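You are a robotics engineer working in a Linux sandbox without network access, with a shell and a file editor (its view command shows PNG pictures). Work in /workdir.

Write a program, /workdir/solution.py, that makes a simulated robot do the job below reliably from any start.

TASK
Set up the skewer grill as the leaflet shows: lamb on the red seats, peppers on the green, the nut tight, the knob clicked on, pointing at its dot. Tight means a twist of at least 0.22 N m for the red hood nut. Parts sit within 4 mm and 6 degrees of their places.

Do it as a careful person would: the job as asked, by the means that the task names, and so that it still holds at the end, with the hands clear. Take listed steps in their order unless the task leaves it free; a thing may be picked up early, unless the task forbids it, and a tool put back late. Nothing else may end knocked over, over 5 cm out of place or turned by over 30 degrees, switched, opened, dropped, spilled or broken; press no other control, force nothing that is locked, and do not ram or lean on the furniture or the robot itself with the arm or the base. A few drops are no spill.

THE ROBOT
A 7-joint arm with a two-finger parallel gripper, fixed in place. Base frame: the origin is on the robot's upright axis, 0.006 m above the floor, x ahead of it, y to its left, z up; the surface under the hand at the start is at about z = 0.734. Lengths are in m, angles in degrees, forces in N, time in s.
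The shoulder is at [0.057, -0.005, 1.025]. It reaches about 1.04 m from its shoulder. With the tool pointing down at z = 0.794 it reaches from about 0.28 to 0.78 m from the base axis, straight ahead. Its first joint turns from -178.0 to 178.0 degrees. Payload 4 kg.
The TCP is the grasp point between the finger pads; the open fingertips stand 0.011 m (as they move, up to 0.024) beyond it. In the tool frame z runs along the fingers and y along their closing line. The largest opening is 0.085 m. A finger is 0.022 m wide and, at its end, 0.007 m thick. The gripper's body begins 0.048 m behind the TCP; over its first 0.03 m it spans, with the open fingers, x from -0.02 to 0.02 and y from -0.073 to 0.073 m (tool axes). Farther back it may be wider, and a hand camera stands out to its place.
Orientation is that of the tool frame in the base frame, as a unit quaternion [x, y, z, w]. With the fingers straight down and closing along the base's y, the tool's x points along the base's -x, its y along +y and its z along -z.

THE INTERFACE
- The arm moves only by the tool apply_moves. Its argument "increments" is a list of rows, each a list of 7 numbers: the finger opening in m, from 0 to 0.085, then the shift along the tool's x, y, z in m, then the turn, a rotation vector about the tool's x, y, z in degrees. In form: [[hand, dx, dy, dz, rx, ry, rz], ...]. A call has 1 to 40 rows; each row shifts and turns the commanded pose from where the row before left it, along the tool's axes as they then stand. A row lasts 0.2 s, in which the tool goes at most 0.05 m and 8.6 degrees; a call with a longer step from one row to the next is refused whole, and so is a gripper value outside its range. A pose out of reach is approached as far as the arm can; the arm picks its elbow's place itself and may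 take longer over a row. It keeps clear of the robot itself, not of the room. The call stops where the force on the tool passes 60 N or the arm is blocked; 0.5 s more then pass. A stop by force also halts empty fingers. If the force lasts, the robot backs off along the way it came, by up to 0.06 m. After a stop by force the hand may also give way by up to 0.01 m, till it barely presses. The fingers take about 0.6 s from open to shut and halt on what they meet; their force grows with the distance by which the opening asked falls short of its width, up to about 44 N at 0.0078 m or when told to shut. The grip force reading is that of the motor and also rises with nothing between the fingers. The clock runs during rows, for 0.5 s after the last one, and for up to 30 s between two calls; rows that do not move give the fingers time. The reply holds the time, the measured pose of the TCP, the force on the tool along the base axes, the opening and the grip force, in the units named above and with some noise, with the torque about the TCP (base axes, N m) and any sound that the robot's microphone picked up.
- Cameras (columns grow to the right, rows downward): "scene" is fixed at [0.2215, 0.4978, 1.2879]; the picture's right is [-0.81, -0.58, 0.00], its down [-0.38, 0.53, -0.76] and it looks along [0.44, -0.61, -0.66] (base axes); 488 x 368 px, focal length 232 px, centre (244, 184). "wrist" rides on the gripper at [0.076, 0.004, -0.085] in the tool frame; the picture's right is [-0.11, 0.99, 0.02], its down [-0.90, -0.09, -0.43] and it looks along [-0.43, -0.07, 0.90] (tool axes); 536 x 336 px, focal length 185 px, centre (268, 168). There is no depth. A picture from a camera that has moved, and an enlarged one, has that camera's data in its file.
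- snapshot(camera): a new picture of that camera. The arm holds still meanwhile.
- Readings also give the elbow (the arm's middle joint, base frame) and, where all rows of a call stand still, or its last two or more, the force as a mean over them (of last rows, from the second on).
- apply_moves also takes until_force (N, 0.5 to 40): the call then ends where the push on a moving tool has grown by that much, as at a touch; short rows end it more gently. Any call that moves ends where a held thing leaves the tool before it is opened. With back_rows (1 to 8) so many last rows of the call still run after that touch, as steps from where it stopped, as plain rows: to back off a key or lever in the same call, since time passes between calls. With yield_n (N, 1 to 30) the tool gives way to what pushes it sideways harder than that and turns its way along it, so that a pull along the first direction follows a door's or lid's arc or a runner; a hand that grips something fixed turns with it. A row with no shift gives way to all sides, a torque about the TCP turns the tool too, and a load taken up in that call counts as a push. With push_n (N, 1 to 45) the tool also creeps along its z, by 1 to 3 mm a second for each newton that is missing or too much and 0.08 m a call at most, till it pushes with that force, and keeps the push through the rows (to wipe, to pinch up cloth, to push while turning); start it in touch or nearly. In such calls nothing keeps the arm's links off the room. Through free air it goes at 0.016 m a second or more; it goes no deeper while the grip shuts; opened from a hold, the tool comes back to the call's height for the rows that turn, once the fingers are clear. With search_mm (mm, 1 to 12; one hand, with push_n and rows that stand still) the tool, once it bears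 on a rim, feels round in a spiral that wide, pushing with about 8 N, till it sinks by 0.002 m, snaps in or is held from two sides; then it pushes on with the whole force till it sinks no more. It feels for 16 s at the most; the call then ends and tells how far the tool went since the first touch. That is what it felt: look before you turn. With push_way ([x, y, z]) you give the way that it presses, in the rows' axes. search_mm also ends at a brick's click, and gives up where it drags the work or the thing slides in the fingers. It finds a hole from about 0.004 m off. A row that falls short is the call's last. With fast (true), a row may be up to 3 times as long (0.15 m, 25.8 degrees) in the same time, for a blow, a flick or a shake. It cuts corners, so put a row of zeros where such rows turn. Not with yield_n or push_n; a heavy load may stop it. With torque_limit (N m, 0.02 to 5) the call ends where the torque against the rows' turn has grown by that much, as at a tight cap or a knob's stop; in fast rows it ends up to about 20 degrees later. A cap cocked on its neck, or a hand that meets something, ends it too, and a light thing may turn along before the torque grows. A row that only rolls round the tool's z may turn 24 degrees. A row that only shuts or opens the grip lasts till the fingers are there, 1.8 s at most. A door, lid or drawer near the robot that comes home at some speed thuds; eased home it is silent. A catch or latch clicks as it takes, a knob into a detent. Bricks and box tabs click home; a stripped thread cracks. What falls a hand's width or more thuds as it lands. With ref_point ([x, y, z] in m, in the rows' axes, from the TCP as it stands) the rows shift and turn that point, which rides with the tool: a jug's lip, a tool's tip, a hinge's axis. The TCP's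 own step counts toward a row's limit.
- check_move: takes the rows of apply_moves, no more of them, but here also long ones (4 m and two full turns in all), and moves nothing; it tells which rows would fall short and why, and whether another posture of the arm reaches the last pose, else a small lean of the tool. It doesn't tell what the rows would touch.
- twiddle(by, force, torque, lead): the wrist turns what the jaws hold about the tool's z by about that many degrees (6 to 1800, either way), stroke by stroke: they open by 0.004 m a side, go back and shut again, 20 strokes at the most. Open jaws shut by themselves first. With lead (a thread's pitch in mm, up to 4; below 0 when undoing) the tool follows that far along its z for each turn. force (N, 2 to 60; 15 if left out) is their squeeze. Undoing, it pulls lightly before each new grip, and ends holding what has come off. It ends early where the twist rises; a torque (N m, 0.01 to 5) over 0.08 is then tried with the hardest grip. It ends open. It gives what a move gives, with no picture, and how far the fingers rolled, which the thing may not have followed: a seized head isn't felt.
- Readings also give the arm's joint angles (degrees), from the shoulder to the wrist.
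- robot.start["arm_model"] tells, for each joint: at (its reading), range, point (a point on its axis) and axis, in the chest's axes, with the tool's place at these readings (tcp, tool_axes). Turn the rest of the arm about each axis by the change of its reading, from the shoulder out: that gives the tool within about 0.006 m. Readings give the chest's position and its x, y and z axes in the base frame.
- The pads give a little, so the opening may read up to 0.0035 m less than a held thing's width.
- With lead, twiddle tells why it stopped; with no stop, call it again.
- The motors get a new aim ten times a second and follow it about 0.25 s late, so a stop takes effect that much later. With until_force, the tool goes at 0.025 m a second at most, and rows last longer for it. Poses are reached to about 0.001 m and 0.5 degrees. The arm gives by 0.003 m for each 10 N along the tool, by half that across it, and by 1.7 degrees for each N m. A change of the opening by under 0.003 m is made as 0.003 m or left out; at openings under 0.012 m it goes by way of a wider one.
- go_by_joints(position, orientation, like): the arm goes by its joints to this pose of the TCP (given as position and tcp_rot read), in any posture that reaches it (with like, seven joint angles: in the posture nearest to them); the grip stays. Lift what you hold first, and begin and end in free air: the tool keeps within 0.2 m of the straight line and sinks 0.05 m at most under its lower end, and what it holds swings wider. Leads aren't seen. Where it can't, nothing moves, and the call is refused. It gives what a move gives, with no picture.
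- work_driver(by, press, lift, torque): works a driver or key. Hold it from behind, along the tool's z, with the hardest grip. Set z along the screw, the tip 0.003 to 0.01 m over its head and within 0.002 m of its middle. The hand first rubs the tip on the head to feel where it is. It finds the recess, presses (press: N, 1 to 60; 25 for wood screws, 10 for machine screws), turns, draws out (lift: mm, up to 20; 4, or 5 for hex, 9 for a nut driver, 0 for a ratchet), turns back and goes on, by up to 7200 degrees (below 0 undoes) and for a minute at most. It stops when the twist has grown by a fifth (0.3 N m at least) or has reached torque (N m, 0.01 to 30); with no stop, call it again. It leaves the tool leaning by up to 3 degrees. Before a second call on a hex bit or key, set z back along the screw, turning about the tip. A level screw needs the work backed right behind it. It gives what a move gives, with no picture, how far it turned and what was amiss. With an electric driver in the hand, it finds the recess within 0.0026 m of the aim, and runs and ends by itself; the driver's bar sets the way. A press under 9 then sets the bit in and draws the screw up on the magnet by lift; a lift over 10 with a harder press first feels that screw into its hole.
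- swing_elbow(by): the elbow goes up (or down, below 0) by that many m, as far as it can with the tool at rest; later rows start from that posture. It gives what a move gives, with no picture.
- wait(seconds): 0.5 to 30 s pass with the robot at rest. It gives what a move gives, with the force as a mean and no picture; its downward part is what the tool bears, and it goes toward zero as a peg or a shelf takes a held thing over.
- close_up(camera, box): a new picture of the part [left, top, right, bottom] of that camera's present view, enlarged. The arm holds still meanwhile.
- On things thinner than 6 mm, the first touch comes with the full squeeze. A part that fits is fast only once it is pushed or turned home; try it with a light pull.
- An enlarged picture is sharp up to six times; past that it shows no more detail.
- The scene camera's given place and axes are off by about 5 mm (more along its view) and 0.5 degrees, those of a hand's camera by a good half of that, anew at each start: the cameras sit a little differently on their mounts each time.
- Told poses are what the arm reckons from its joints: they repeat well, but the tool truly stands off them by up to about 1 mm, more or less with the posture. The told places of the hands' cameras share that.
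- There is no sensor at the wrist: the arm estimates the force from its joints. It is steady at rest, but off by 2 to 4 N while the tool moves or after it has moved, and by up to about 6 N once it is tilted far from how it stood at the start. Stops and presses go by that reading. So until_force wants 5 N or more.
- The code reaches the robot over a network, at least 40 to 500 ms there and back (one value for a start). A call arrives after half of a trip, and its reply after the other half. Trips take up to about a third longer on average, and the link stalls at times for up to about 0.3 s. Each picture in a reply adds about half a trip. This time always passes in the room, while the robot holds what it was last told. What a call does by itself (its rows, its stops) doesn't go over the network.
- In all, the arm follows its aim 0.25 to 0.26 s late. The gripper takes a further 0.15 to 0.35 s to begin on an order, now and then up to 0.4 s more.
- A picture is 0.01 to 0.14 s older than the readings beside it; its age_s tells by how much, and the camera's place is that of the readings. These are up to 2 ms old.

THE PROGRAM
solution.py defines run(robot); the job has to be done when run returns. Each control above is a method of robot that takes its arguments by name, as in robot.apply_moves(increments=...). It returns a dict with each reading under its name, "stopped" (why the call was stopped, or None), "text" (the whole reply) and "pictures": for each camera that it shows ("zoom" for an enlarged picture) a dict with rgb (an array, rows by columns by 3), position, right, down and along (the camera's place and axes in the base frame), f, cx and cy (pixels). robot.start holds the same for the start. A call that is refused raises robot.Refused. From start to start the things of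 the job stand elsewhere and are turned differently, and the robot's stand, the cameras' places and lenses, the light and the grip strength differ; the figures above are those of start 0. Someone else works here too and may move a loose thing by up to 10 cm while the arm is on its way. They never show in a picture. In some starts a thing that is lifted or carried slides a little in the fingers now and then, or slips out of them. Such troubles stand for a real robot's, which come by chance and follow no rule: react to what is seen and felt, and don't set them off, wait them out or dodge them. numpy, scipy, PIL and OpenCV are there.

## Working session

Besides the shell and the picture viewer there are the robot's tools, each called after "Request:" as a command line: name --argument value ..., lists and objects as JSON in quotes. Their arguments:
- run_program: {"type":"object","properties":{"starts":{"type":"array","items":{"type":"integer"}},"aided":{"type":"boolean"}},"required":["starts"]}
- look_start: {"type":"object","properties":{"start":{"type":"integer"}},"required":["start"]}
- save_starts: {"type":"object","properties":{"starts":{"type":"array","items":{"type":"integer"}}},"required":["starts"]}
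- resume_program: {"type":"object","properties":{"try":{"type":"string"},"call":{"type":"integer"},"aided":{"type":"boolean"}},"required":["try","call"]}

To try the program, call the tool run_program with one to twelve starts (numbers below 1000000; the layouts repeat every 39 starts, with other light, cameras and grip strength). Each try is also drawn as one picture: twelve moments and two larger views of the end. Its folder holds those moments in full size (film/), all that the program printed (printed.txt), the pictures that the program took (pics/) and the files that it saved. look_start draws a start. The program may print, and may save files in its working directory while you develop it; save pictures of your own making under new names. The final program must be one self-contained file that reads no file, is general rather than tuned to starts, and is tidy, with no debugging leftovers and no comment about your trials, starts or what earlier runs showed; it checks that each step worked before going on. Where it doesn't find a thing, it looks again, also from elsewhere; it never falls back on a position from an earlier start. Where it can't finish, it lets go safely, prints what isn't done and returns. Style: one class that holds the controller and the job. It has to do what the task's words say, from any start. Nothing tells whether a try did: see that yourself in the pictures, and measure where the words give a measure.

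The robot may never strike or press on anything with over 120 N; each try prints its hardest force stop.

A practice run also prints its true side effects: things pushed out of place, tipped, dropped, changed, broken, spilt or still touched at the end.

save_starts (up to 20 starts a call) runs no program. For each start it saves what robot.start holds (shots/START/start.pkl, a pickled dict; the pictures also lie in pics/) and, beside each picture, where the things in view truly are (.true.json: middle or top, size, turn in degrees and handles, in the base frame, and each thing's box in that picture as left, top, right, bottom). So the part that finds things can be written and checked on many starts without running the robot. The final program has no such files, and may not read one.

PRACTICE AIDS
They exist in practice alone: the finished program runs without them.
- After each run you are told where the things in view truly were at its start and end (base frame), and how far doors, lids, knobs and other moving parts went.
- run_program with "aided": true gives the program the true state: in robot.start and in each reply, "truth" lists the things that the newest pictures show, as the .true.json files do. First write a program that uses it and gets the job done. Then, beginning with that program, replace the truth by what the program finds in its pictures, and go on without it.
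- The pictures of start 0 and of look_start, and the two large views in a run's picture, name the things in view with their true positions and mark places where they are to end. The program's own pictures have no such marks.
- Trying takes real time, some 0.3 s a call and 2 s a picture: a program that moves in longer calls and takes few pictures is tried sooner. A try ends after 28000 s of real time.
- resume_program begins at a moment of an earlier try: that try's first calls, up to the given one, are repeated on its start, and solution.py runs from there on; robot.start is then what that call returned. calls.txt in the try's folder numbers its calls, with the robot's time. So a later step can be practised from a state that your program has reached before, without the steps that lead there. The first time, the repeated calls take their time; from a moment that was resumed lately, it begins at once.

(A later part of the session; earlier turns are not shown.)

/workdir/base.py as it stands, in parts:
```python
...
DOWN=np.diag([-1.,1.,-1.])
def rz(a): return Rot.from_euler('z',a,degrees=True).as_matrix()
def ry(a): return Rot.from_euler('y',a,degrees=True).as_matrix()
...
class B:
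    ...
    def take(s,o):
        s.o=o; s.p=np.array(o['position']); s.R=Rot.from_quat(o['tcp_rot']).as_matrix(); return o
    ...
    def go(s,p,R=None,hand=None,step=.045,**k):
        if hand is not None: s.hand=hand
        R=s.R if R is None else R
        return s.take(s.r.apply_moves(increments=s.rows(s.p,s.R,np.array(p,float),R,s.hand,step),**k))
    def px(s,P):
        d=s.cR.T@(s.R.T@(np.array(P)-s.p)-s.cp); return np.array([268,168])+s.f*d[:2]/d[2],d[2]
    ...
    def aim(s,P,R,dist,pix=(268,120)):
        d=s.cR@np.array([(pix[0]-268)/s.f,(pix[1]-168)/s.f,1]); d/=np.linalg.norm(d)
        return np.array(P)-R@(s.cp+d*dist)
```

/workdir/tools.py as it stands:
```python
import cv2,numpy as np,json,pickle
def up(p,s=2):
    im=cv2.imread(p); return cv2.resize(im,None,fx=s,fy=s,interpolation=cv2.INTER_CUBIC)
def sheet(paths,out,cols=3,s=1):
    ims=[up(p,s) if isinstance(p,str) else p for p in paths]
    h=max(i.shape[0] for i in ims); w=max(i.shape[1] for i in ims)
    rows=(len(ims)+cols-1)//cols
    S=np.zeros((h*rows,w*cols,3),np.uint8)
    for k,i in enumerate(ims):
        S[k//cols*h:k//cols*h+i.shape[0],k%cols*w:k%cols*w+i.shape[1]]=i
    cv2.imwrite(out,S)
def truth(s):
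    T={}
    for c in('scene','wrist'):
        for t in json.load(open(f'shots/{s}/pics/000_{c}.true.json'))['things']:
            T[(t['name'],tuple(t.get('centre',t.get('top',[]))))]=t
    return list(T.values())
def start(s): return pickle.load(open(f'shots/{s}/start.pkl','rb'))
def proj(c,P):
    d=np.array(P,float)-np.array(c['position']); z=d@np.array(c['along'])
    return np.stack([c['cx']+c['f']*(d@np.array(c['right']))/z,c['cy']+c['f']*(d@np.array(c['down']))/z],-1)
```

View /workdir/v/a.png

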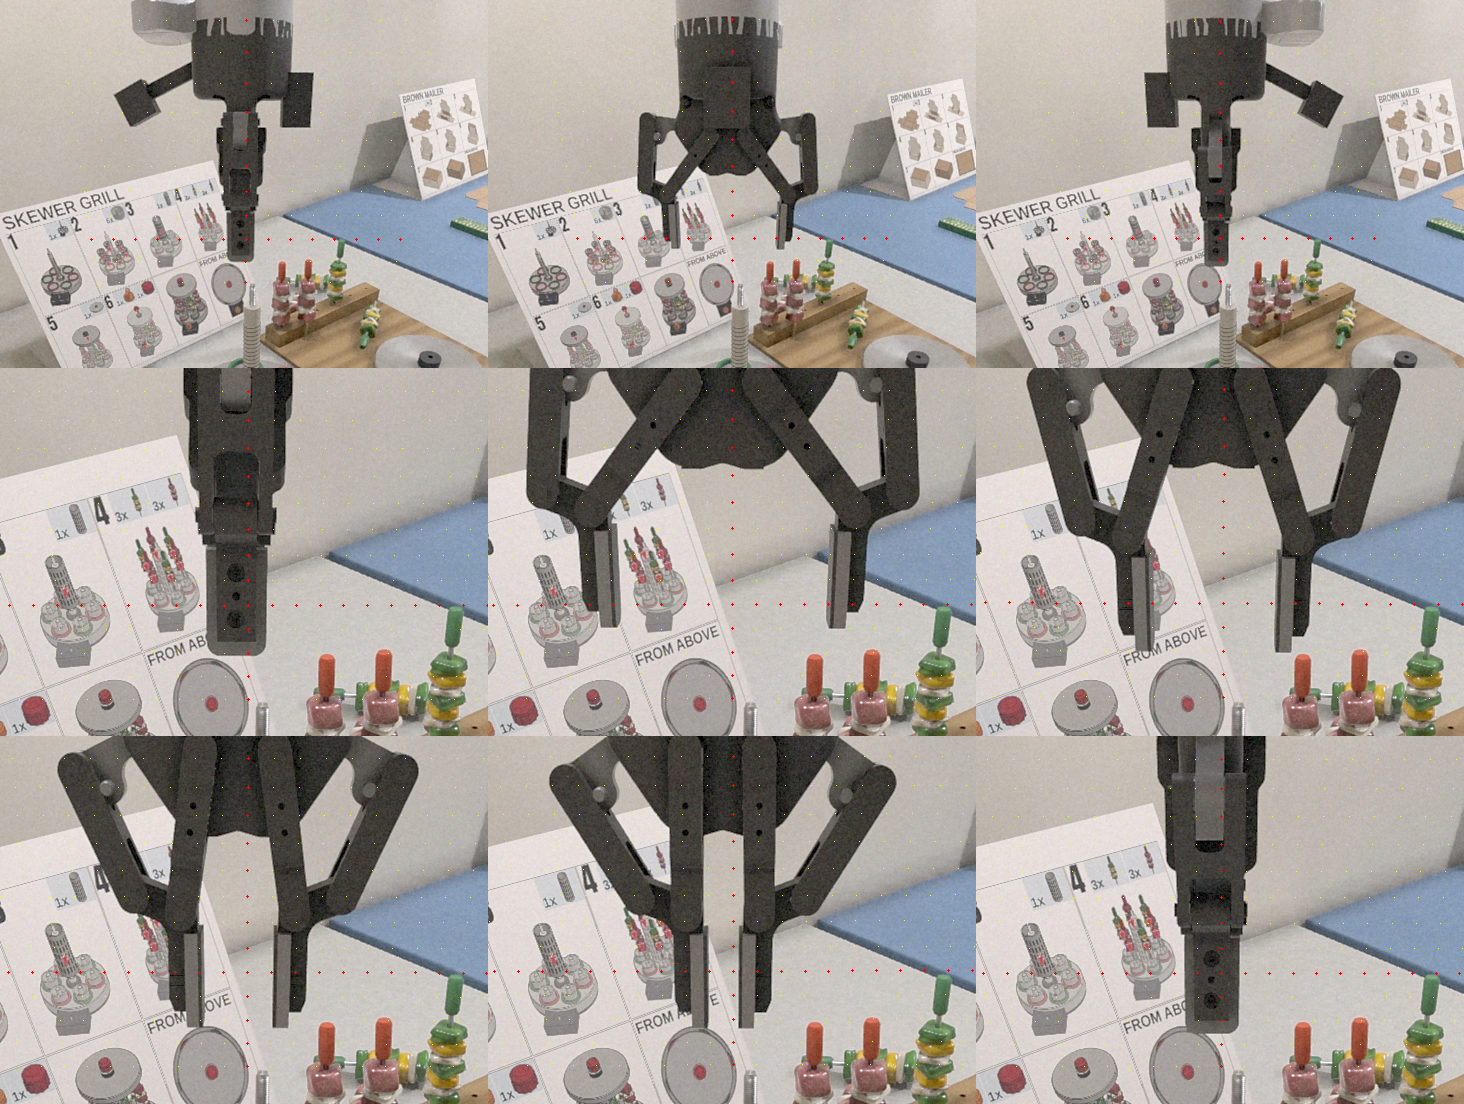

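View /workdir/v/b.png

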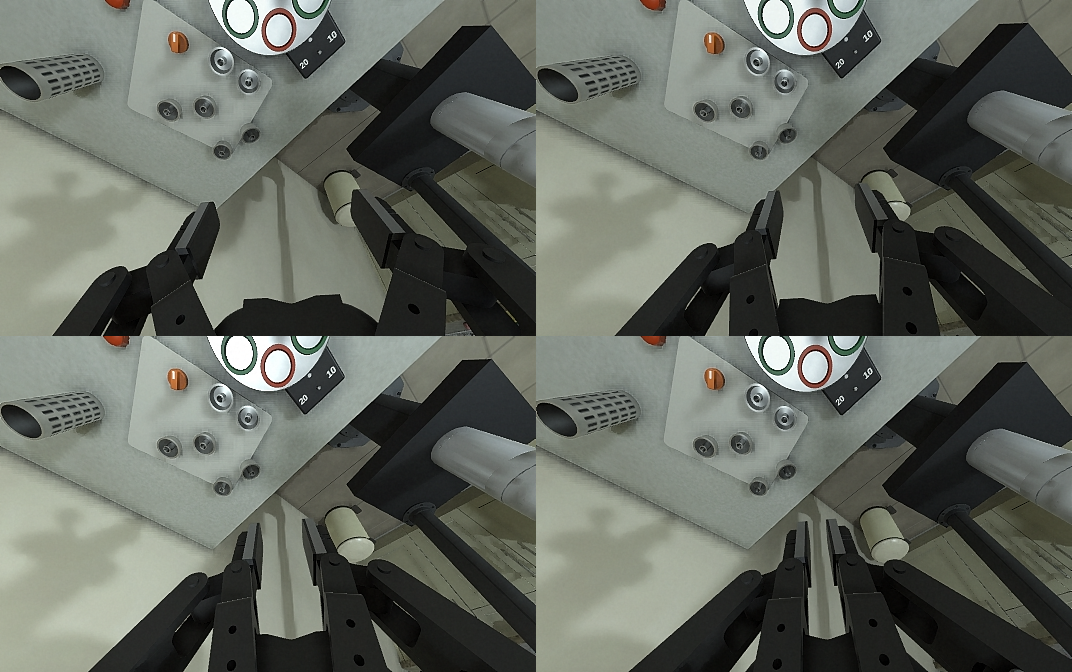

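```bash
cd /workdir; cat base.py > solution.py; cat >> solution.py <<'E'
def run(robot):
    import sys
    L=open('log.txt','w')
    np.set_printoptions(precision=2,suppress=True)
    b=B(robot); b.go([.45,0.04,1.1],DOWN); p0=b.p.copy(); R0=b.R.copy()
    def mv(rows,**k):
        b.take(robot.apply_moves(increments=rows,**k)); print(np.sum(rows,0)[1:]*[1e3,1e3,1e3,1,1,1],'->',R0.T@(b.p-p0)*1e3,Rot.from_matrix(R0.T@b.R).as_rotvec(degrees=True),b.o['force'],file=L)
    for i in range(3): mv([[.085,0,0,0,0,0,0]])
    for i in range(5): mv([[.085,.0004,0,0,0,0,0]])
    for i in range(5): mv([[.085,-.0004,0,0,0,0,0]])
    for i in range(3):
        mv([[.085,0,0,.03,0,0,0]]);mv([[.085,0,0,0,0,0,0]]);mv([[.085,0,0,-.03,0,0,0]]);mv([[.085,0,0,0,0,0,0]])
    for i in range(2):
        mv([[.085,0,.04,0,0,0,0]]*3);mv([[.085,0,0,0,0,0,0]]);mv([[.085,0,-.04,0,0,0,0]]*3);mv([[.085,0,0,0,0,0,0]])
    D=[]
    def zoom(tag,P,w):
        u,z=b.px(P); h=max(w/2*b.f/z,40); 
        u=np.clip(u,[h,h*.627],[536-h,336-h*.627])
        o=robot.close_up(camera='wrist',box=[float(x) for x in (u[0]-h,u[1]-h*.627,u[0]+h,u[1]+h*.627)]); D.append((tag,b.p,b.R,o['pictures']['zoom']))
    G=np.array([.529,.022,.775])
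    for yaw,tilt,d in((0,0,.40),(-80,0,.40),(-170,0,.40),(-90,-10,.42),(0,-25,.3),(20,-15,.35)):
        R=rz(-yaw)@ry(tilt)@DOWN
        p=b.aim(G,R,d,(268,105)); b.go([*b.p[:2],1.1]); b.go([*p[:2],1.1],R); b.go(p,R); print(p,b.p,b.o['joint angles'],file=L)
        zoom('grill',G,.36); zoom('box',[.41,.059,.77],.16); zoom('stud',[.529,.022,.955],.1)
    for tag,P,w in(('cup',[.572,.265,.76],.11),('knob',[.652,.163,.755],.09),('nut',[.764,.164,.745],.09),('guard',[.809,.316,.8],.26),('hood',[.362,-.246,.76],.32),('pep',[.499,-.303,.762],.26),('lamb',[.6,-.19,.822],.28)):
        for yaw,tilt in((0,0),(40,-25),(-20,-35)):
            R=rz(yaw)@ry(tilt)@DOWN
            if tag=='hood' and tilt<0: R=rz(90)@ry(20 if yaw>0 else 45)@DOWN
            p=b.aim(P,R,.3 if w>.2 else .24,(268,105)); b.go([*b.p[:2],1.1]); b.go([*p[:2],1.1],R); b.go(p,R); print(tag,p,b.p,b.o['joint angles'],file=L)
            zoom(tag,P,w)
    pickle.dump(D,open('D.pkl','wb')); L.close()
E
```

```text
(no output)
```

Request:
run_program --starts '[0]'

```text
start 0: the program ran to its end; ended at 170 s after 154 calls; force stops 0; side effects: none; picture: runs/006_start0/film.png
truly, at the start (base frame, m): skewer grill middle [0.521, 0.03, 0.852], turned -107.0 degrees; drip cup middle [0.497, 0.352, 0.759], turned 123.0 degrees; drip cup middle [0.457, 0.277, 0.756], turned -84.0 degrees; drip cup middle [0.51, 0.171, 0.759], turned 109.0 degrees; drip cup middle [0.638, 0.31, 0.759], turned -11.0 degrees; drip cup middle [0.572, 0.265, 0.759], turned -74.0 degrees; drip cup middle [0.571, 0.164, 0.759], turned 69.0 degrees; lamb skewer middle [0.622, -0.175, 0.822], turned -106.0 degrees; pepper skewer middle [0.584, -0.312, 0.822], turned -133.0 degrees; lamb skewer middle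 [0.589, -0.209, 0.822], turned -110.0 degrees; pepper skewer middle [0.499, -0.303, 0.762], turned 7.0 degrees; lamb skewer middle [0.655, -0.293, 0.75], turned 20.0 degrees; pepper skewer middle [0.682, -0.395, 0.751], turned -77.0 degrees; heater guard middle [0.809, 0.316, 0.801], turned -164.0 degrees; grill hood middle [0.362, -0.246, 0.76], turned 12.0 degrees; red hood nut middle [0.764, 0.164, 0.745], turned 103.0 degrees
truly, at the end (base frame, m): skewer grill middle [0.521, 0.03, 0.852], turned -107.0 degrees; drip cup middle [0.497, 0.352, 0.759], turned 123.0 degrees; drip cup middle [0.457, 0.277, 0.756], turned -84.0 degrees; drip cup middle [0.51, 0.171, 0.759], turned 109.0 degrees; drip cup middle [0.638, 0.31, 0.759], turned -11.0 degrees; drip cup middle [0.572, 0.265, 0.759], turned -74.0 degrees; drip cup middle [0.571, 0.164, 0.759], turned 69.0 degrees; lamb skewer middle [0.622, -0.175, 0.822], turned -106.0 degrees; pepper skewer middle [0.584, -0.312, 0.822], turned -133.0 degrees; lamb skewer middle [0.589, -0.209, 0.822], turned -110.0 degrees; pepper skewer middle [0.499, -0.303, 0.762], turned 7.0 degrees; lamb skewer middle [0.655, -0.293, 0.75], turned 20.0 degrees; pepper skewer middle [0.682, -0.395, 0.751], turned -77.0 degrees; heater guard middle [0.809, 0.316, 0.801], turned -164.0 degrees; grill hood middle [0.362, -0.246, 0.76], turned 12.0 degrees; red hood nut middle [0.764, 0.164, 0.745], turned 103.0 degrees
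```

```bash
cd /workdir; cat runs/006_start0/log.txt; python3 -c "
from tools import *
D=pickle.load(open('runs/006_start0/D.pkl','rb'))
sheet([d[3]['rgb'][...,::-1] for d in D[:3]+D[6:9]+D[12:18]],'v/a.png',3);sheet([d[3]['rgb'][...,::-1] for d in D[18:30]],'v/b.png',3);sheet([d[3]['rgb'][...,::-1] for d in D[30:]],'v/c.png',3)"
```

```text
[0. 0. 0. 0. 0. 0.] -> [-0.4  0.1  0.5] [-0.    0.23 -0.11] [1.5, -1.2, -0.8]
[0. 0. 0. 0. 0. 0.] -> [-0.4  0.1  0.5] [-0.    0.23 -0.11] [1.5, -1.2, -0.8]
[0. 0. 0. 0. 0. 0.] -> [-0.4  0.1  0.5] [-0.    0.23 -0.11] [1.5, -1.3, -0.8]
[0.4 0.  0.  0.  0.  0. ] -> [-0.4  0.1  0.5] [-0.    0.23 -0.11] [1.4, -1.2, -0.8]
[0.4 0.  0.  0.  0.  0. ] -> [ 0.4 -0.4  0.5] [-0.    0.23 -0.11] [2.0, -1.7, -0.7]
[0.4 0.  0.  0.  0.  0. ] -> [ 0.4 -0.5  0.5] [-0.    0.23 -0.11] [2.2, -1.7, -0.7]
[0.4 0.  0.  0.  0.  0. ] -> [ 0.4 -0.4  0.5] [-0.    0.23 -0.11] [2.1, -1.6, -0.8]
[0.4 0.  0.  0.  0.  0. ] -> [ 1.1 -1.1  0.6] [-0.    0.23 -0.11] [1.4, -1.0, -0.9]
[-0.4  0.   0.   0.   0.   0. ] -> [ 1.1 -1.   0.6] [-0.    0.23 -0.11] [1.4, -1.0, -0.9]
[-0.4  0.   0.   0.   0.   0. ] -> [ 0.3 -0.4  0.2] [-0.    0.23 -0.11] [0.3, -1.0, -0.7]
[-0.4  0.   0.   0.   0.   0. ] -> [ 0.3 -0.4  0.3] [-0.    0.23 -0.11] [0.3, -1.0, -0.7]
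[-0.4  0.   0.   0.   0.   0. ] -> [ 0.4 -0.4  0.3] [-0.    0.23 -0.11] [0.4, -1.0, -0.6]
[-0.4  0.   0.   0.   0.   0. ] -> [-0.3 -0.4  0.3] [-0.    0.23 -0.11] [-0.3, -0.4, 0.7]
[ 0.  0. 30.  0.  0.  0.] -> [-0.08 -0.6  31.  ] [ 0.11  0.34 -0.11] [1.2, -1.4, 0.4]
[0. 0. 0. 0. 0. 0.] -> [-0.38 -0.4  30.3 ] [-0.    0.23 -0.11] [1.9, -1.4, 0.6]
[  0.   0. -30.   0.   0.   0.] -> [-1.  -0.1 -0.4] [-0.11  0.11  0.  ] [1.3, -0.1, -1.3]
[0. 0. 0. 0. 0. 0.] -> [-0.8 -0.2  0.3] [-0.    0.23 -0.11] [1.1, -0.2, -1.1]
[ 0.  0. 30.  0.  0.  0.] -> [ 0.12 -1.   30.1 ] [ 0.11  0.34 -0.11] [1.1, 0.1, -0.4]
[0. 0. 0. 0. 0. 0.] -> [-0.28 -1.1  30.  ] [-0.    0.23 -0.11] [1.1, 0.1, -0.5]
[  0.   0. -30.   0.   0.   0.] -> [-0.6 -0.2 -0.5] [-0.11  0.11  0.  ] [-0.5, -0.6, 0.2]
[0. 0. 0. 0. 0. 0.] -> [-0.3 -0.5 -0.1] [-0.    0.23 -0.11] [-0.4, -0.4, 0.2]
[ 0.  0. 30.  0.  0.  0.] -> [-0.08 -0.6  30.7 ] [-0.    0.34 -0.11] [0.1, -0.3, -0.5]
[0. 0. 0. 0. 0. 0.] -> [-0.18 -0.6  30.2 ] [-0.    0.23 -0.11] [0.1, -0.4, -0.4]
[  0.   0. -30.   0.   0.   0.] -> [-0.5 -0.2 -0.1] [0.   0.11 0.  ] [1.3, -1.1, -0.9]
[0. 0. 0. 0. 0. 0.] -> [-0.3 -0.3  0.3] [-0.    0.23 -0.11] [1.3, -1.1, -0.8]
[  0. 120.   0.   0.   0.   0.] -> [ -0.6 120.    0. ] [ 0.23  0.34 -0.  ] [1.3, -0.4, -0.5]
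[0. 0. 0. 0. 0. 0.] -> [ -0.2 119.6   0.1] [-0.    0.23 -0.11] [1.3, -0.4, -0.6]
[   0. -120.    0.    0.    0.    0.] -> [-0.5 -1.   0.3] [-0.11  0.23 -0.11] [0.7, -1.4, -1.7]
[0. 0. 0. 0. 0. 0.] -> [-0.6 -0.7  0.3] [0.   0.23 0.  ] [0.8, -1.5, -1.8]
[  0. 120.   0.   0.   0.   0.] -> [ -1.2 120.1   0.6] [ 0.23  0.23 -0.  ] [0.5, 0.3, -0.9]
[0. 0. 0. 0. 0. 0.] -> [ -0.8 119.6   0.5] [-0.    0.23 -0.11] [-0.2, -0.4, -0.8]
[   0. -120.    0.    0.    0.    0.] -> [-0.2 -0.5  0.1] [-0.23  0.11 -0.11] [-0.2, -1.1, -0.9]
[0. 0. 0. 0. 0. 0.] -> [-0.6 -0.4  0.4] [0.   0.23 0.  ] [0.4, -0.4, -1.0]
[0.56 0.03 1.09] [0.56 0.03 1.09] [-26.4, 38.7, -65.8, 63.5, 35.1, 96.8, 151.2]
[0.52 0.05 1.09] [0.54 0.04 1.1 ] [-27.5, 57.1, -108.6, 66.6, 63.9, 117.0, 175.6]
[0.5  0.02 1.09] [0.54 0.05 1.1 ] [-27.5, 57.6, -109.7, 67.3, 64.5, 117.4, 175.6]
[ 0.52 -0.01  1.11] [0.53 0.05 1.1 ] [-28.0, 57.5, -110.2, 68.2, 64.3, 116.9, 175.5]
[0.48 0.03 0.99] [0.48 0.03 0.99] [-52.8, 51.1, -107.4, 119.2, 72.4, 76.6, 105.6]
[0.5  0.04 1.04] [0.5  0.04 1.04] [-42.1, 44.0, -97.8, 97.5, 58.4, 87.0, 100.9]
cup [0.62 0.27 0.91] [0.62 0.27 0.91] [5.5, 60.5, -60.3, 53.9, 49.1, 86.9, 130.0]
cup [0.55 0.25 0.92] [0.55 0.25 0.92] [-17.5, 46.7, -69.4, 101.9, 63.3, 45.6, 144.0]
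cup [0.53 0.29 0.91] [0.53 0.29 0.91] [20.7, 41.2, -45.0, 98.6, 72.5, 66.7, 61.7]
knob [0.7  0.17 0.91] [0.7  0.17 0.91] [-1.5, 68.8, -71.9, 39.7, 62.8, 95.3, 143.8]
knob [0.63 0.15 0.91] [0.63 0.15 0.91] [-30.7, 61.5, -82.4, 92.6, 70.2, 58.5, 158.9]
knob [0.61 0.18 0.91] [0.61 0.18 0.91] [-1.0, 45.8, -55.5, 100.1, 82.9, 65.1, 69.8]
nut [0.81 0.17 0.9 ] [0.74 0.17 1.07] [16.3, 62.4, -64.4, 2.3, 69.7, 106.3, 157.2]
nut [0.74 0.15 0.9 ] [0.74 0.15 0.9 ] [-18.1, 87.2, -114.8, 67.4, 100.6, 89.1, 172.6]
nut [0.72 0.19 0.9 ] [0.72 0.18 0.9 ] [-6.2, 75.4, -88.6, 79.0, 110.4, 92.6, 88.6]
guard [0.85 0.32 1.01] [0.76 0.23 1.1 ] [23.0, 61.9, -88.4, 4.9, 102.1, 100.1, 144.3]
guard [0.76 0.29 1.01] [0.76 0.28 1.03] [2.8, 70.9, -105.9, 38.5, 92.5, 89.4, 174.6]
guard [0.73 0.35 1.  ] [0.73 0.35 1.  ] [22.2, 70.2, -87.1, 40.9, 110.2, 97.2, 102.1]
hood [ 0.4  -0.24  0.97] [ 0.4  -0.24  0.97] [-78.6, 62.4, -104.0, 96.3, 60.7, 99.3, 156.6]
hood [ 0.36 -0.13  0.95] [ 0.39 -0.21  1.09] [-71.6, 53.9, -113.7, 84.1, 56.5, 117.4, 175.6]
hood [ 0.36 -0.07  0.88] [ 0.36 -0.07  0.88] [-19.0, 61.0, -77.2, 125.4, 65.1, 108.4, 171.4]
pep [ 0.54 -0.3   0.97] [ 0.37 -0.09  0.95] [-30.9, 58.0, -90.9, 117.5, 61.8, 117.5, 175.5]
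pep [ 0.45 -0.33  0.97] [ 0.37 -0.1   0.95] [-34.8, 58.3, -94.3, 117.9, 62.6, 117.4, 175.3]
pep [ 0.42 -0.27  0.96] [ 0.42 -0.27  0.96] [-97.5, 69.1, -113.5, 126.0, 87.9, 74.9, 123.2]
lamb [ 0.64 -0.18  1.03] [ 0.64 -0.18  1.04] [-35.7, 62.5, -91.2, 40.0, 72.2, 111.4, 172.0]
lamb [ 0.56 -0.22  1.03] [ 0.61 -0.19  1.07] [-44.3, 68.1, -119.8, 54.1, 86.4, 117.4, 175.3]
lamb [ 0.52 -0.15  1.02] [ 0.52 -0.15  1.02] [-69.6, 61.3, -114.1, 115.6, 87.3, 86.7, 106.7]
```

View /workdir/v/a.png

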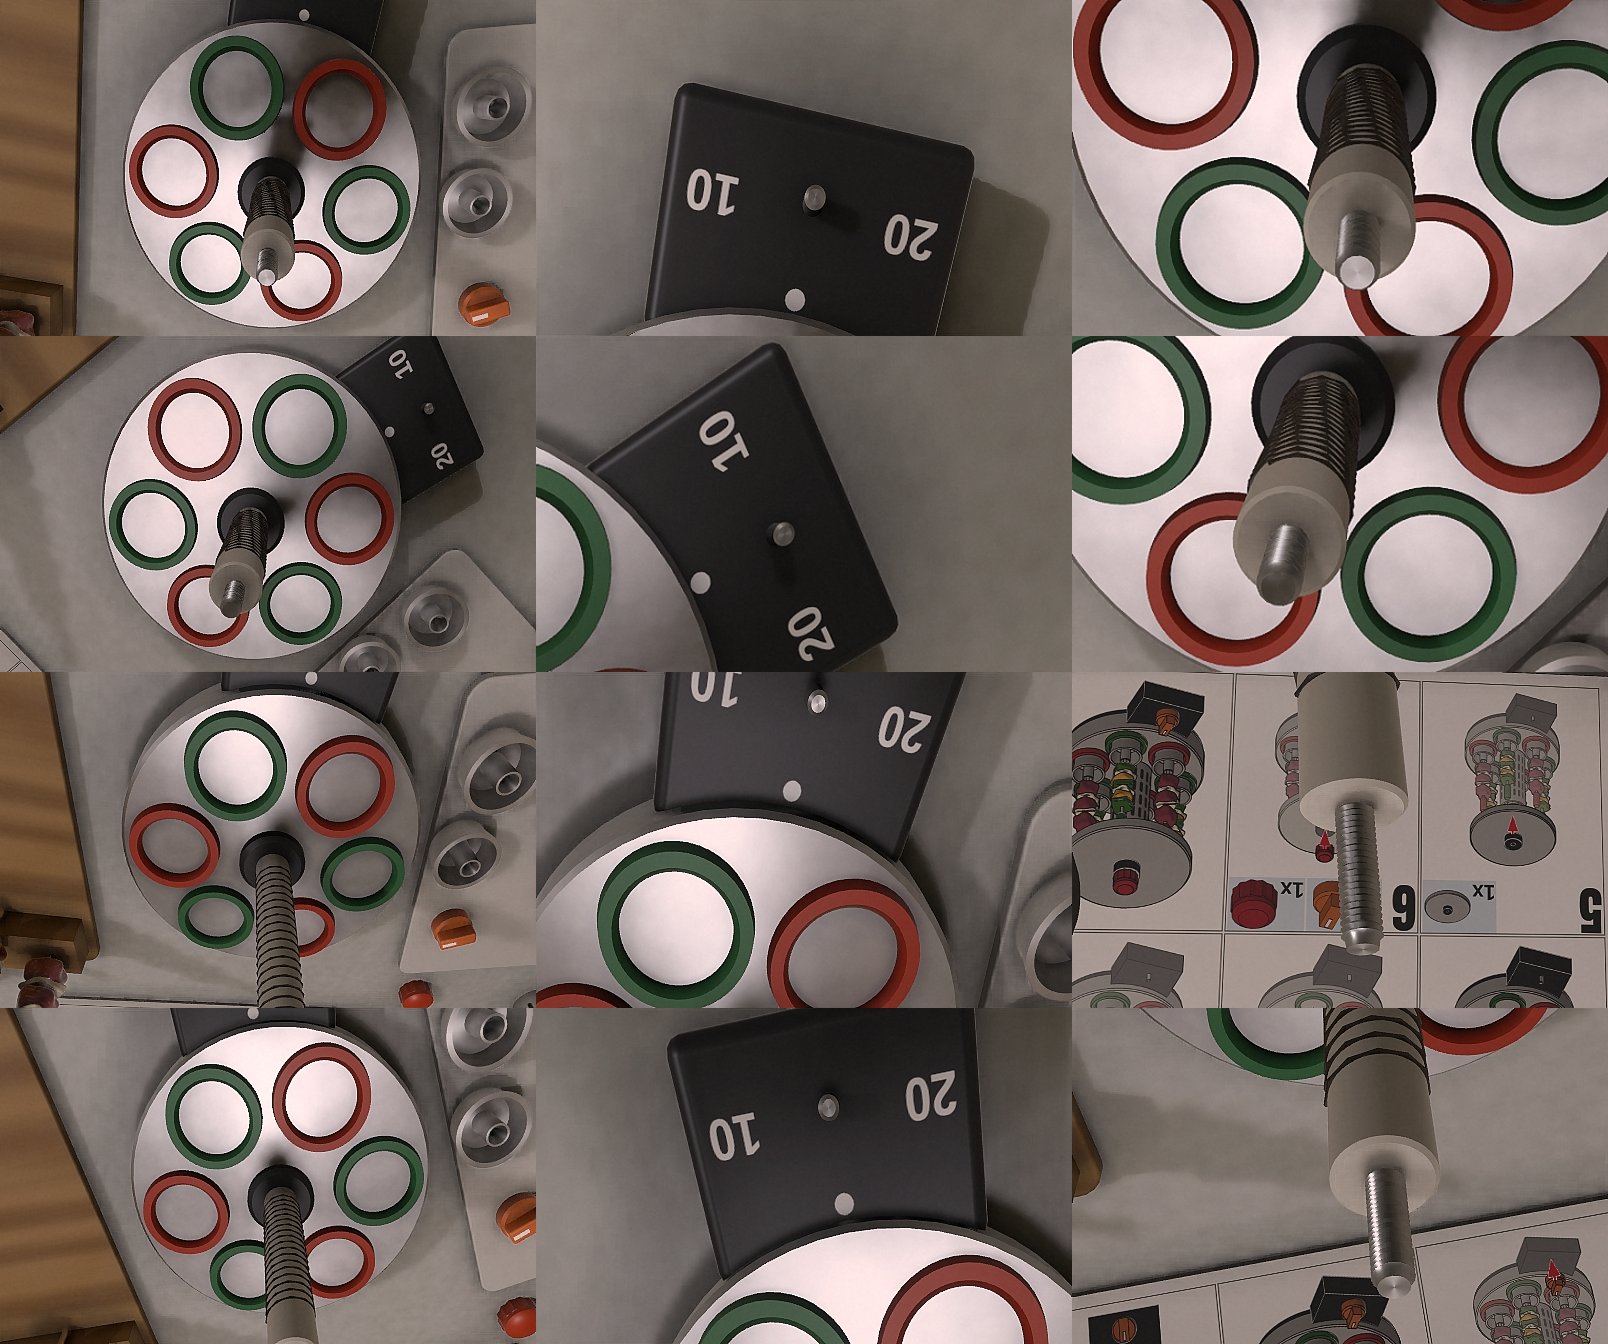

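View /workdir/v/b.png

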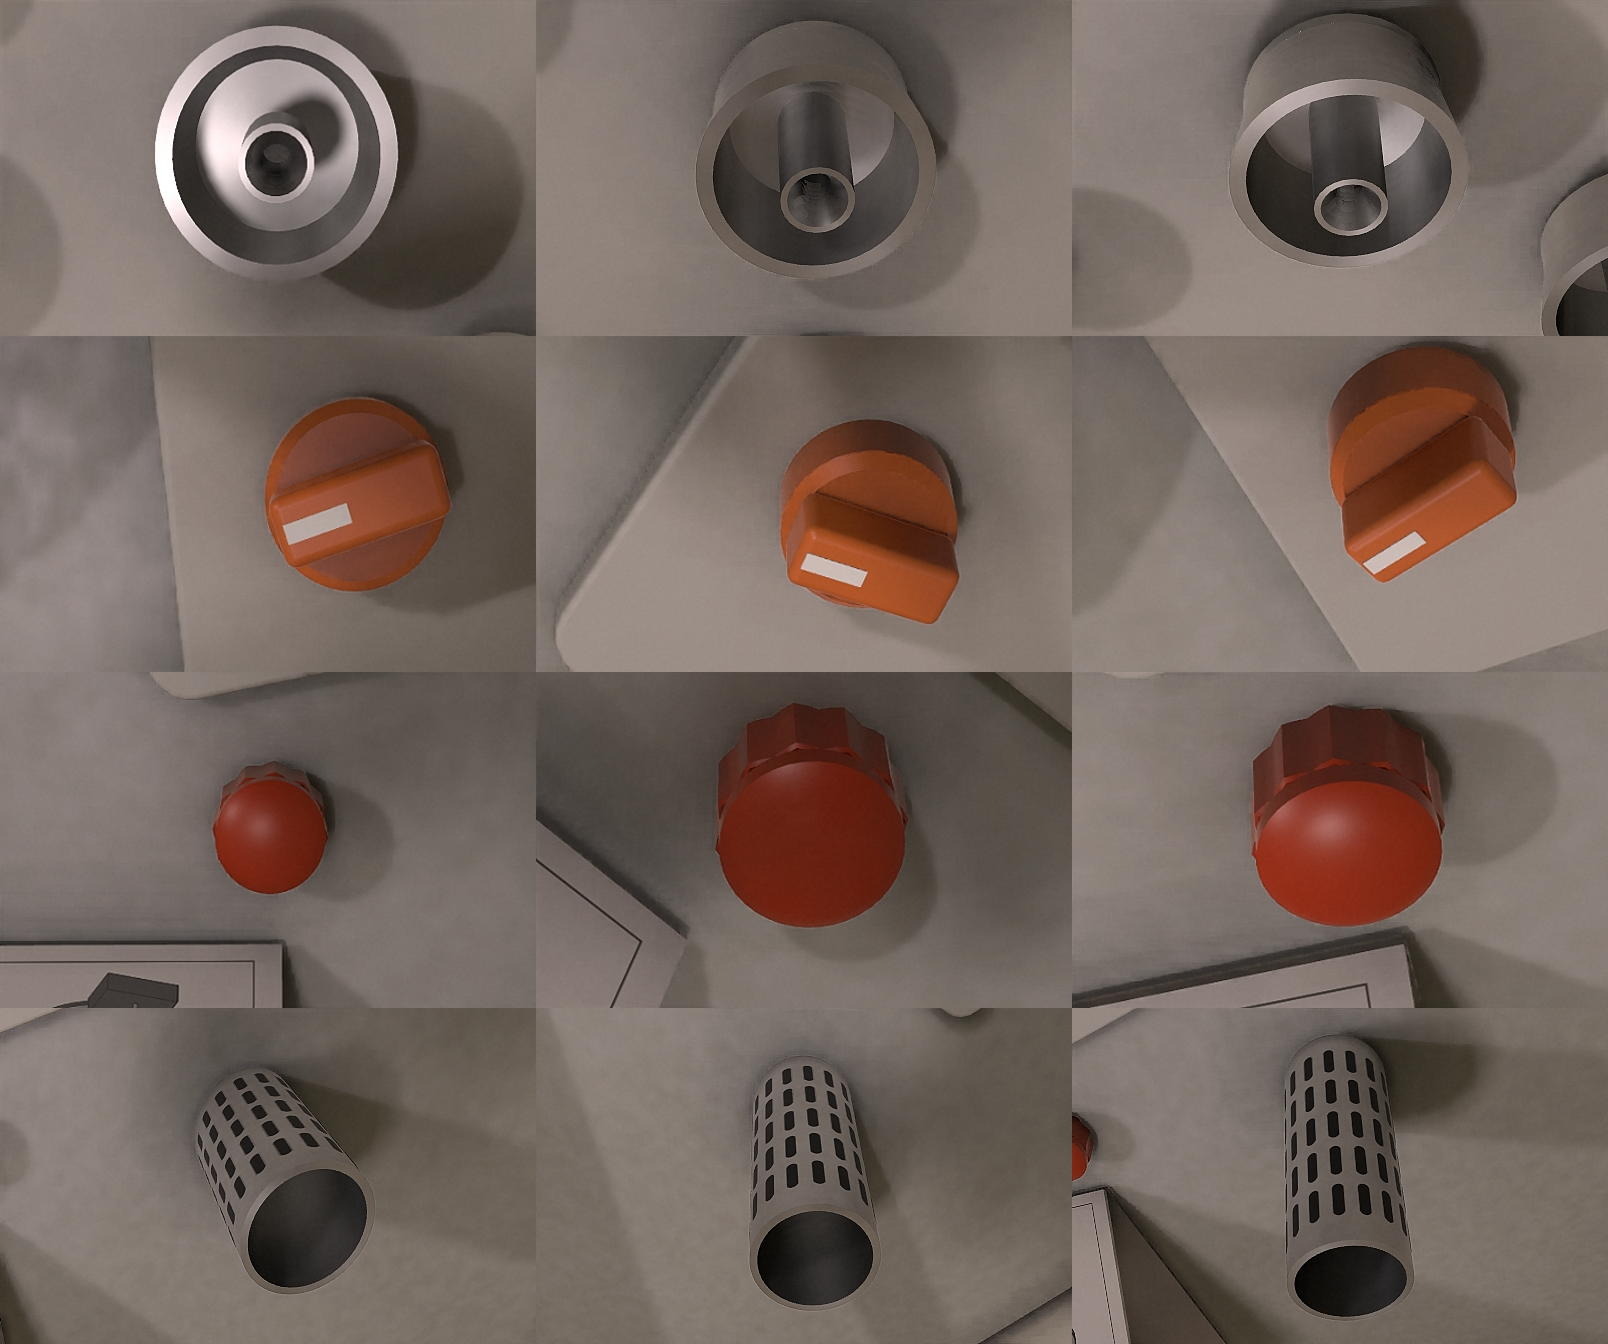

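View /workdir/v/c.png

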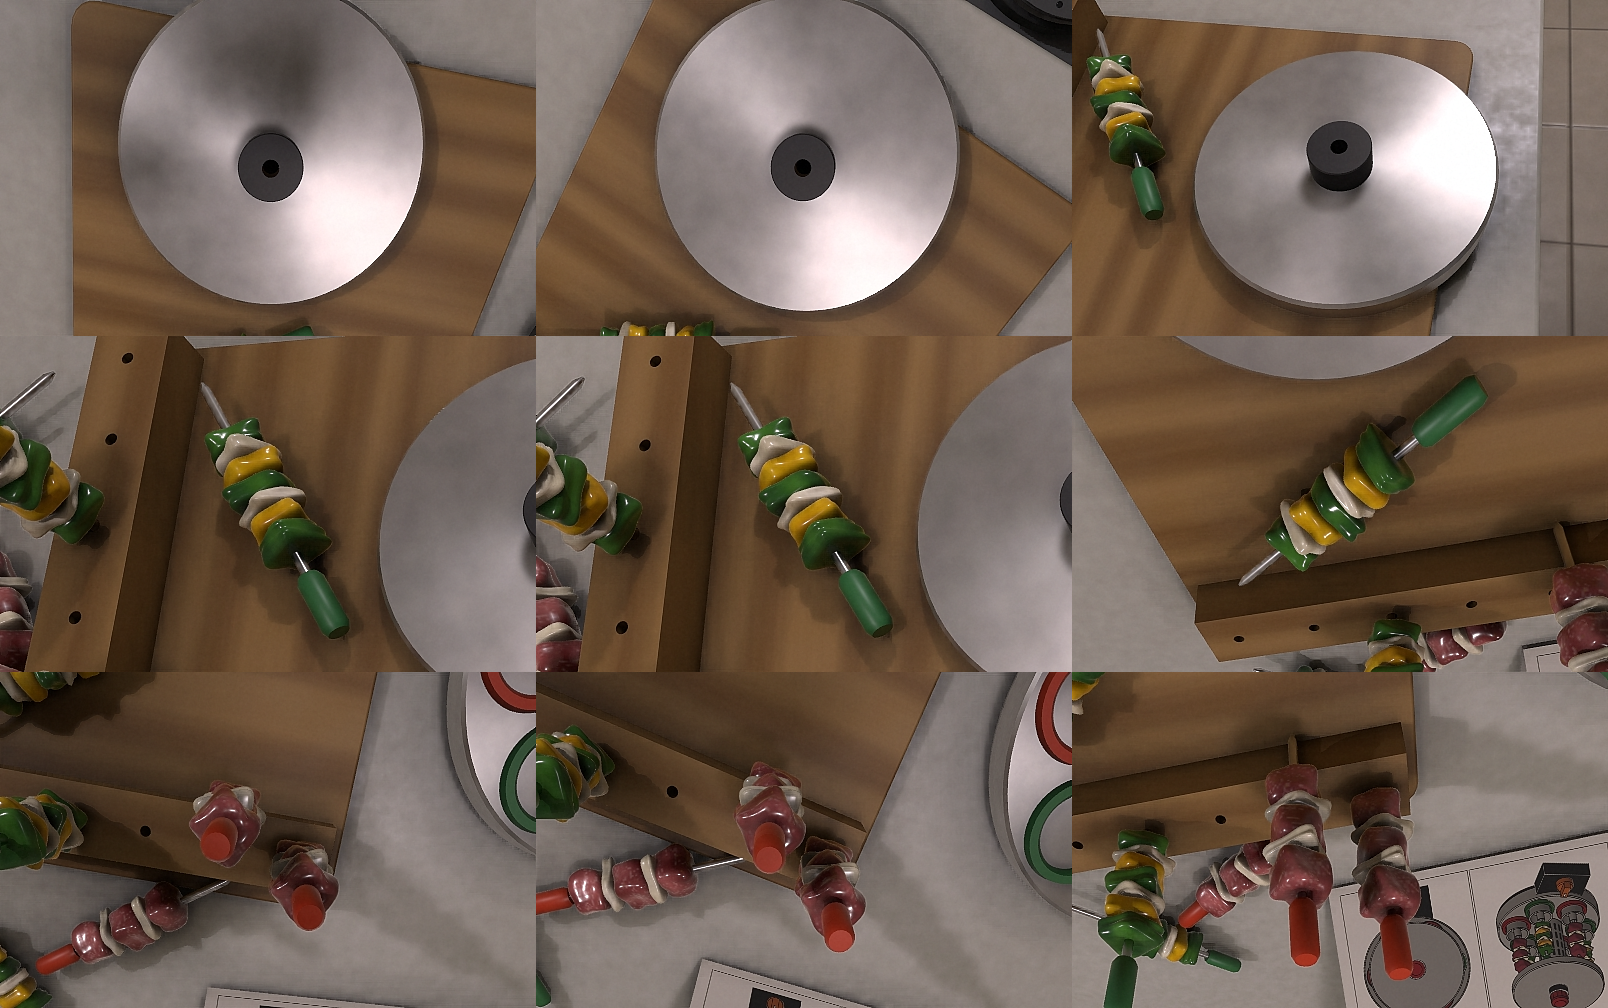

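```bash
cd /workdir; python3 -c "
from tools import *
for s in range(39):
    T=truth(s)
    def sz(n): return ' '.join(sorted(set('%d/%d'%(round(t['size'][0]*1e3),round(t['size'][2]*1e3)) for t in T if n in t['name'])))
    def r(n): v=[np.hypot(t['centre'][0]-.06,t['centre'][1]) for t in T if n in t['name'] and t['name']!='skewer grill']; return '%d-%d'%(min(v)*100,max(v)*100) if len(v)>1 else '%d'%(v[0]*100)
    print(s,sz('skewer grill'),sz('cup'),sz('lamb'),sz('pepper'),sz('guard'),sz('grill hood'),sz('nut'),'| c',r('cup'),'s',r('skewer'),'g',r('guard'),'h',r('grill hood'),'n',r('nut'))
"
```

```text
0 203/236 48/32 36/156 36/156 54/135 183/31 35/23 | c 48-65 s 53-73 g 81 h 38 n 72
1 191/223 45/30 34/147 34/147 51/127 172/29 33/21 | c 49-74 s 55-64 g 80 h 37 n 70
2 186/217 44/29 33/142 33/142 49/123 167/28 32/21 | c 45-63 s 48-59 g 73 h 36 n 62
3 203/237 48/32 36/156 36/156 54/135 183/31 35/23 | c 44-66 s 56-70 g 79 h 45 n 62
4 187/217 44/30 33/143 33/143 50/124 168/29 32/21 | c 47-71 s 55-67 g 80 h 36 n 61
5 184/214 43/29 33/141 32/141 49/122 165/28 32/21 | c 52-71 s 51-70 g 81 h 38 n 76
6 202/235 47/32 36/155 36/155 54/134 182/31 35/23 | c 56-73 s 53-62 g 93 h 36 n 65
7 184/214 43/29 33/141 33/141 49/122 165/28 32/21 | c 46-69 s 49-58 g 73 h 27 n 62
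8 200/233 47/32 36/153 35/153 53/133 180/31 35/22 | c 44-66 s 42-60 g 74 h 40 n 62
9 194/226 46/31 35/148 34/148 51/129 174/30 34/22 | c 34-60 s 51-64 g 59 h 35 n 56
10 182/212 43/29 33/139 32/139 48/121 163/28 32/20 | c 53-75 s 58-65 g 80 h 46 n 69
11 187/217 44/30 33/143 33/143 50/124 168/29 32/21 | c 49-62 s 62-75 g 84 h 55 n 68
12 189/220 44/30 34/145 33/145 50/125 170/29 33/21 | c 36-57 s 51-69 g 71 h 37 n 59
13 200/232 47/32 36/153 35/153 53/133 179/31 35/22 | c 48-65 s 56-72 g 76 h 41 n 67
14 191/222 45/30 34/146 34/146 51/127 171/29 33/21 | c 45-64 s 50-67 g 73 h 31 n 71
15 199/231 47/31 36/152 35/152 53/132 179/30 34/22 | c 48-67 s 52-60 g 82 h 40 n 66
16 197/229 46/31 35/151 35/151 52/130 177/30 34/22 | c 47-64 s 63-74 g 82 h 38 n 62
17 201/234 47/32 36/154 36/154 53/133 181/31 35/23 | c 41-62 s 51-63 g 78 h 32 n 66
18 196/228 46/31 35/150 35/150 52/130 176/30 34/22 | c 51-64 s 65-79 g 81 h 43 n 70
19 196/228 46/31 35/150 35/150 52/130 176/30 34/22 | c 52-69 s 58-74 g 82 h 44 n 66
20 186/216 44/29 33/142 33/142 49/123 167/28 32/21 | c 48-61 s 56-70 g 69 h 40 n 66
21 186/216 44/29 33/142 33/142 49/123 167/28 32/21 | c 50-69 s 54-74 g 79 h 46 n 62
22 185/215 43/29 33/142 33/142 49/123 166/28 32/21 | c 35-58 s 51-68 g 73 h 38 n 67
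23 208/242 49/33 37/159 37/159 55/138 187/32 36/23 | c 49-66 s 63-71 g 81 h 46 n 69
24 202/235 47/32 36/154 36/154 54/134 181/31 35/23 | c 47-63 s 60-75 g 79 h 42 n 61
25 184/214 43/29 33/141 33/141 49/122 165/28 32/21 | c 41-57 s 63-73 g 74 h 45 n 68
26 187/217 44/30 33/143 33/143 49/124 168/29 32/21 | c 49-64 s 59-71 g 78 h 39 n 71
27 202/235 47/32 36/154 36/154 54/134 181/31 35/23 | c 50-72 s 53-74 g 85 h 34 n 71
28 186/216 44/29 33/142 33/142 49/123 167/28 32/21 | c 49-67 s 60-83 g 80 h 40 n 67
29 196/228 46/31 35/150 35/150 52/130 176/30 34/22 | c 44-63 s 58-69 g 79 h 46 n 64
30 193/224 45/30 34/147 34/147 51/128 173/29 33/22 | c 52-68 s 56-63 g 78 h 41 n 64
31 184/214 43/29 33/141 32/141 49/122 165/28 32/21 | c 39-59 s 48-61 g 73 h 39 n 60
32 189/220 44/30 34/144 33/144 50/125 169/29 33/21 | c 50-68 s 49-67 g 80 h 40 n 68
33 205/239 48/32 37/157 36/157 54/136 184/31 36/23 | c 41-58 s 50-72 g 69 h 41 n 59
34 211/245 50/33 38/161 37/161 56/140 189/32 37/24 | c 45-64 s 51-73 g 76 h 37 n 71
35 205/238 48/32 37/157 36/157 54/136 184/31 36/23 | c 49-64 s 62-73 g 82 h 43 n 62
36 208/243 49/33 37/160 37/160 55/138 187/32 36/23 | c 39-59 s 57-67 g 72 h 40 n 63
37 208/243 49/33 37/160 37/160 55/138 187/32 36/23 | c 46-59 s 62-73 g 66 h 47 n 73
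38 193/225 45/31 34/148 34/148 51/128 173/30 33/22 | c 49-68 s 48-68 g 73 h 45 n 77
```

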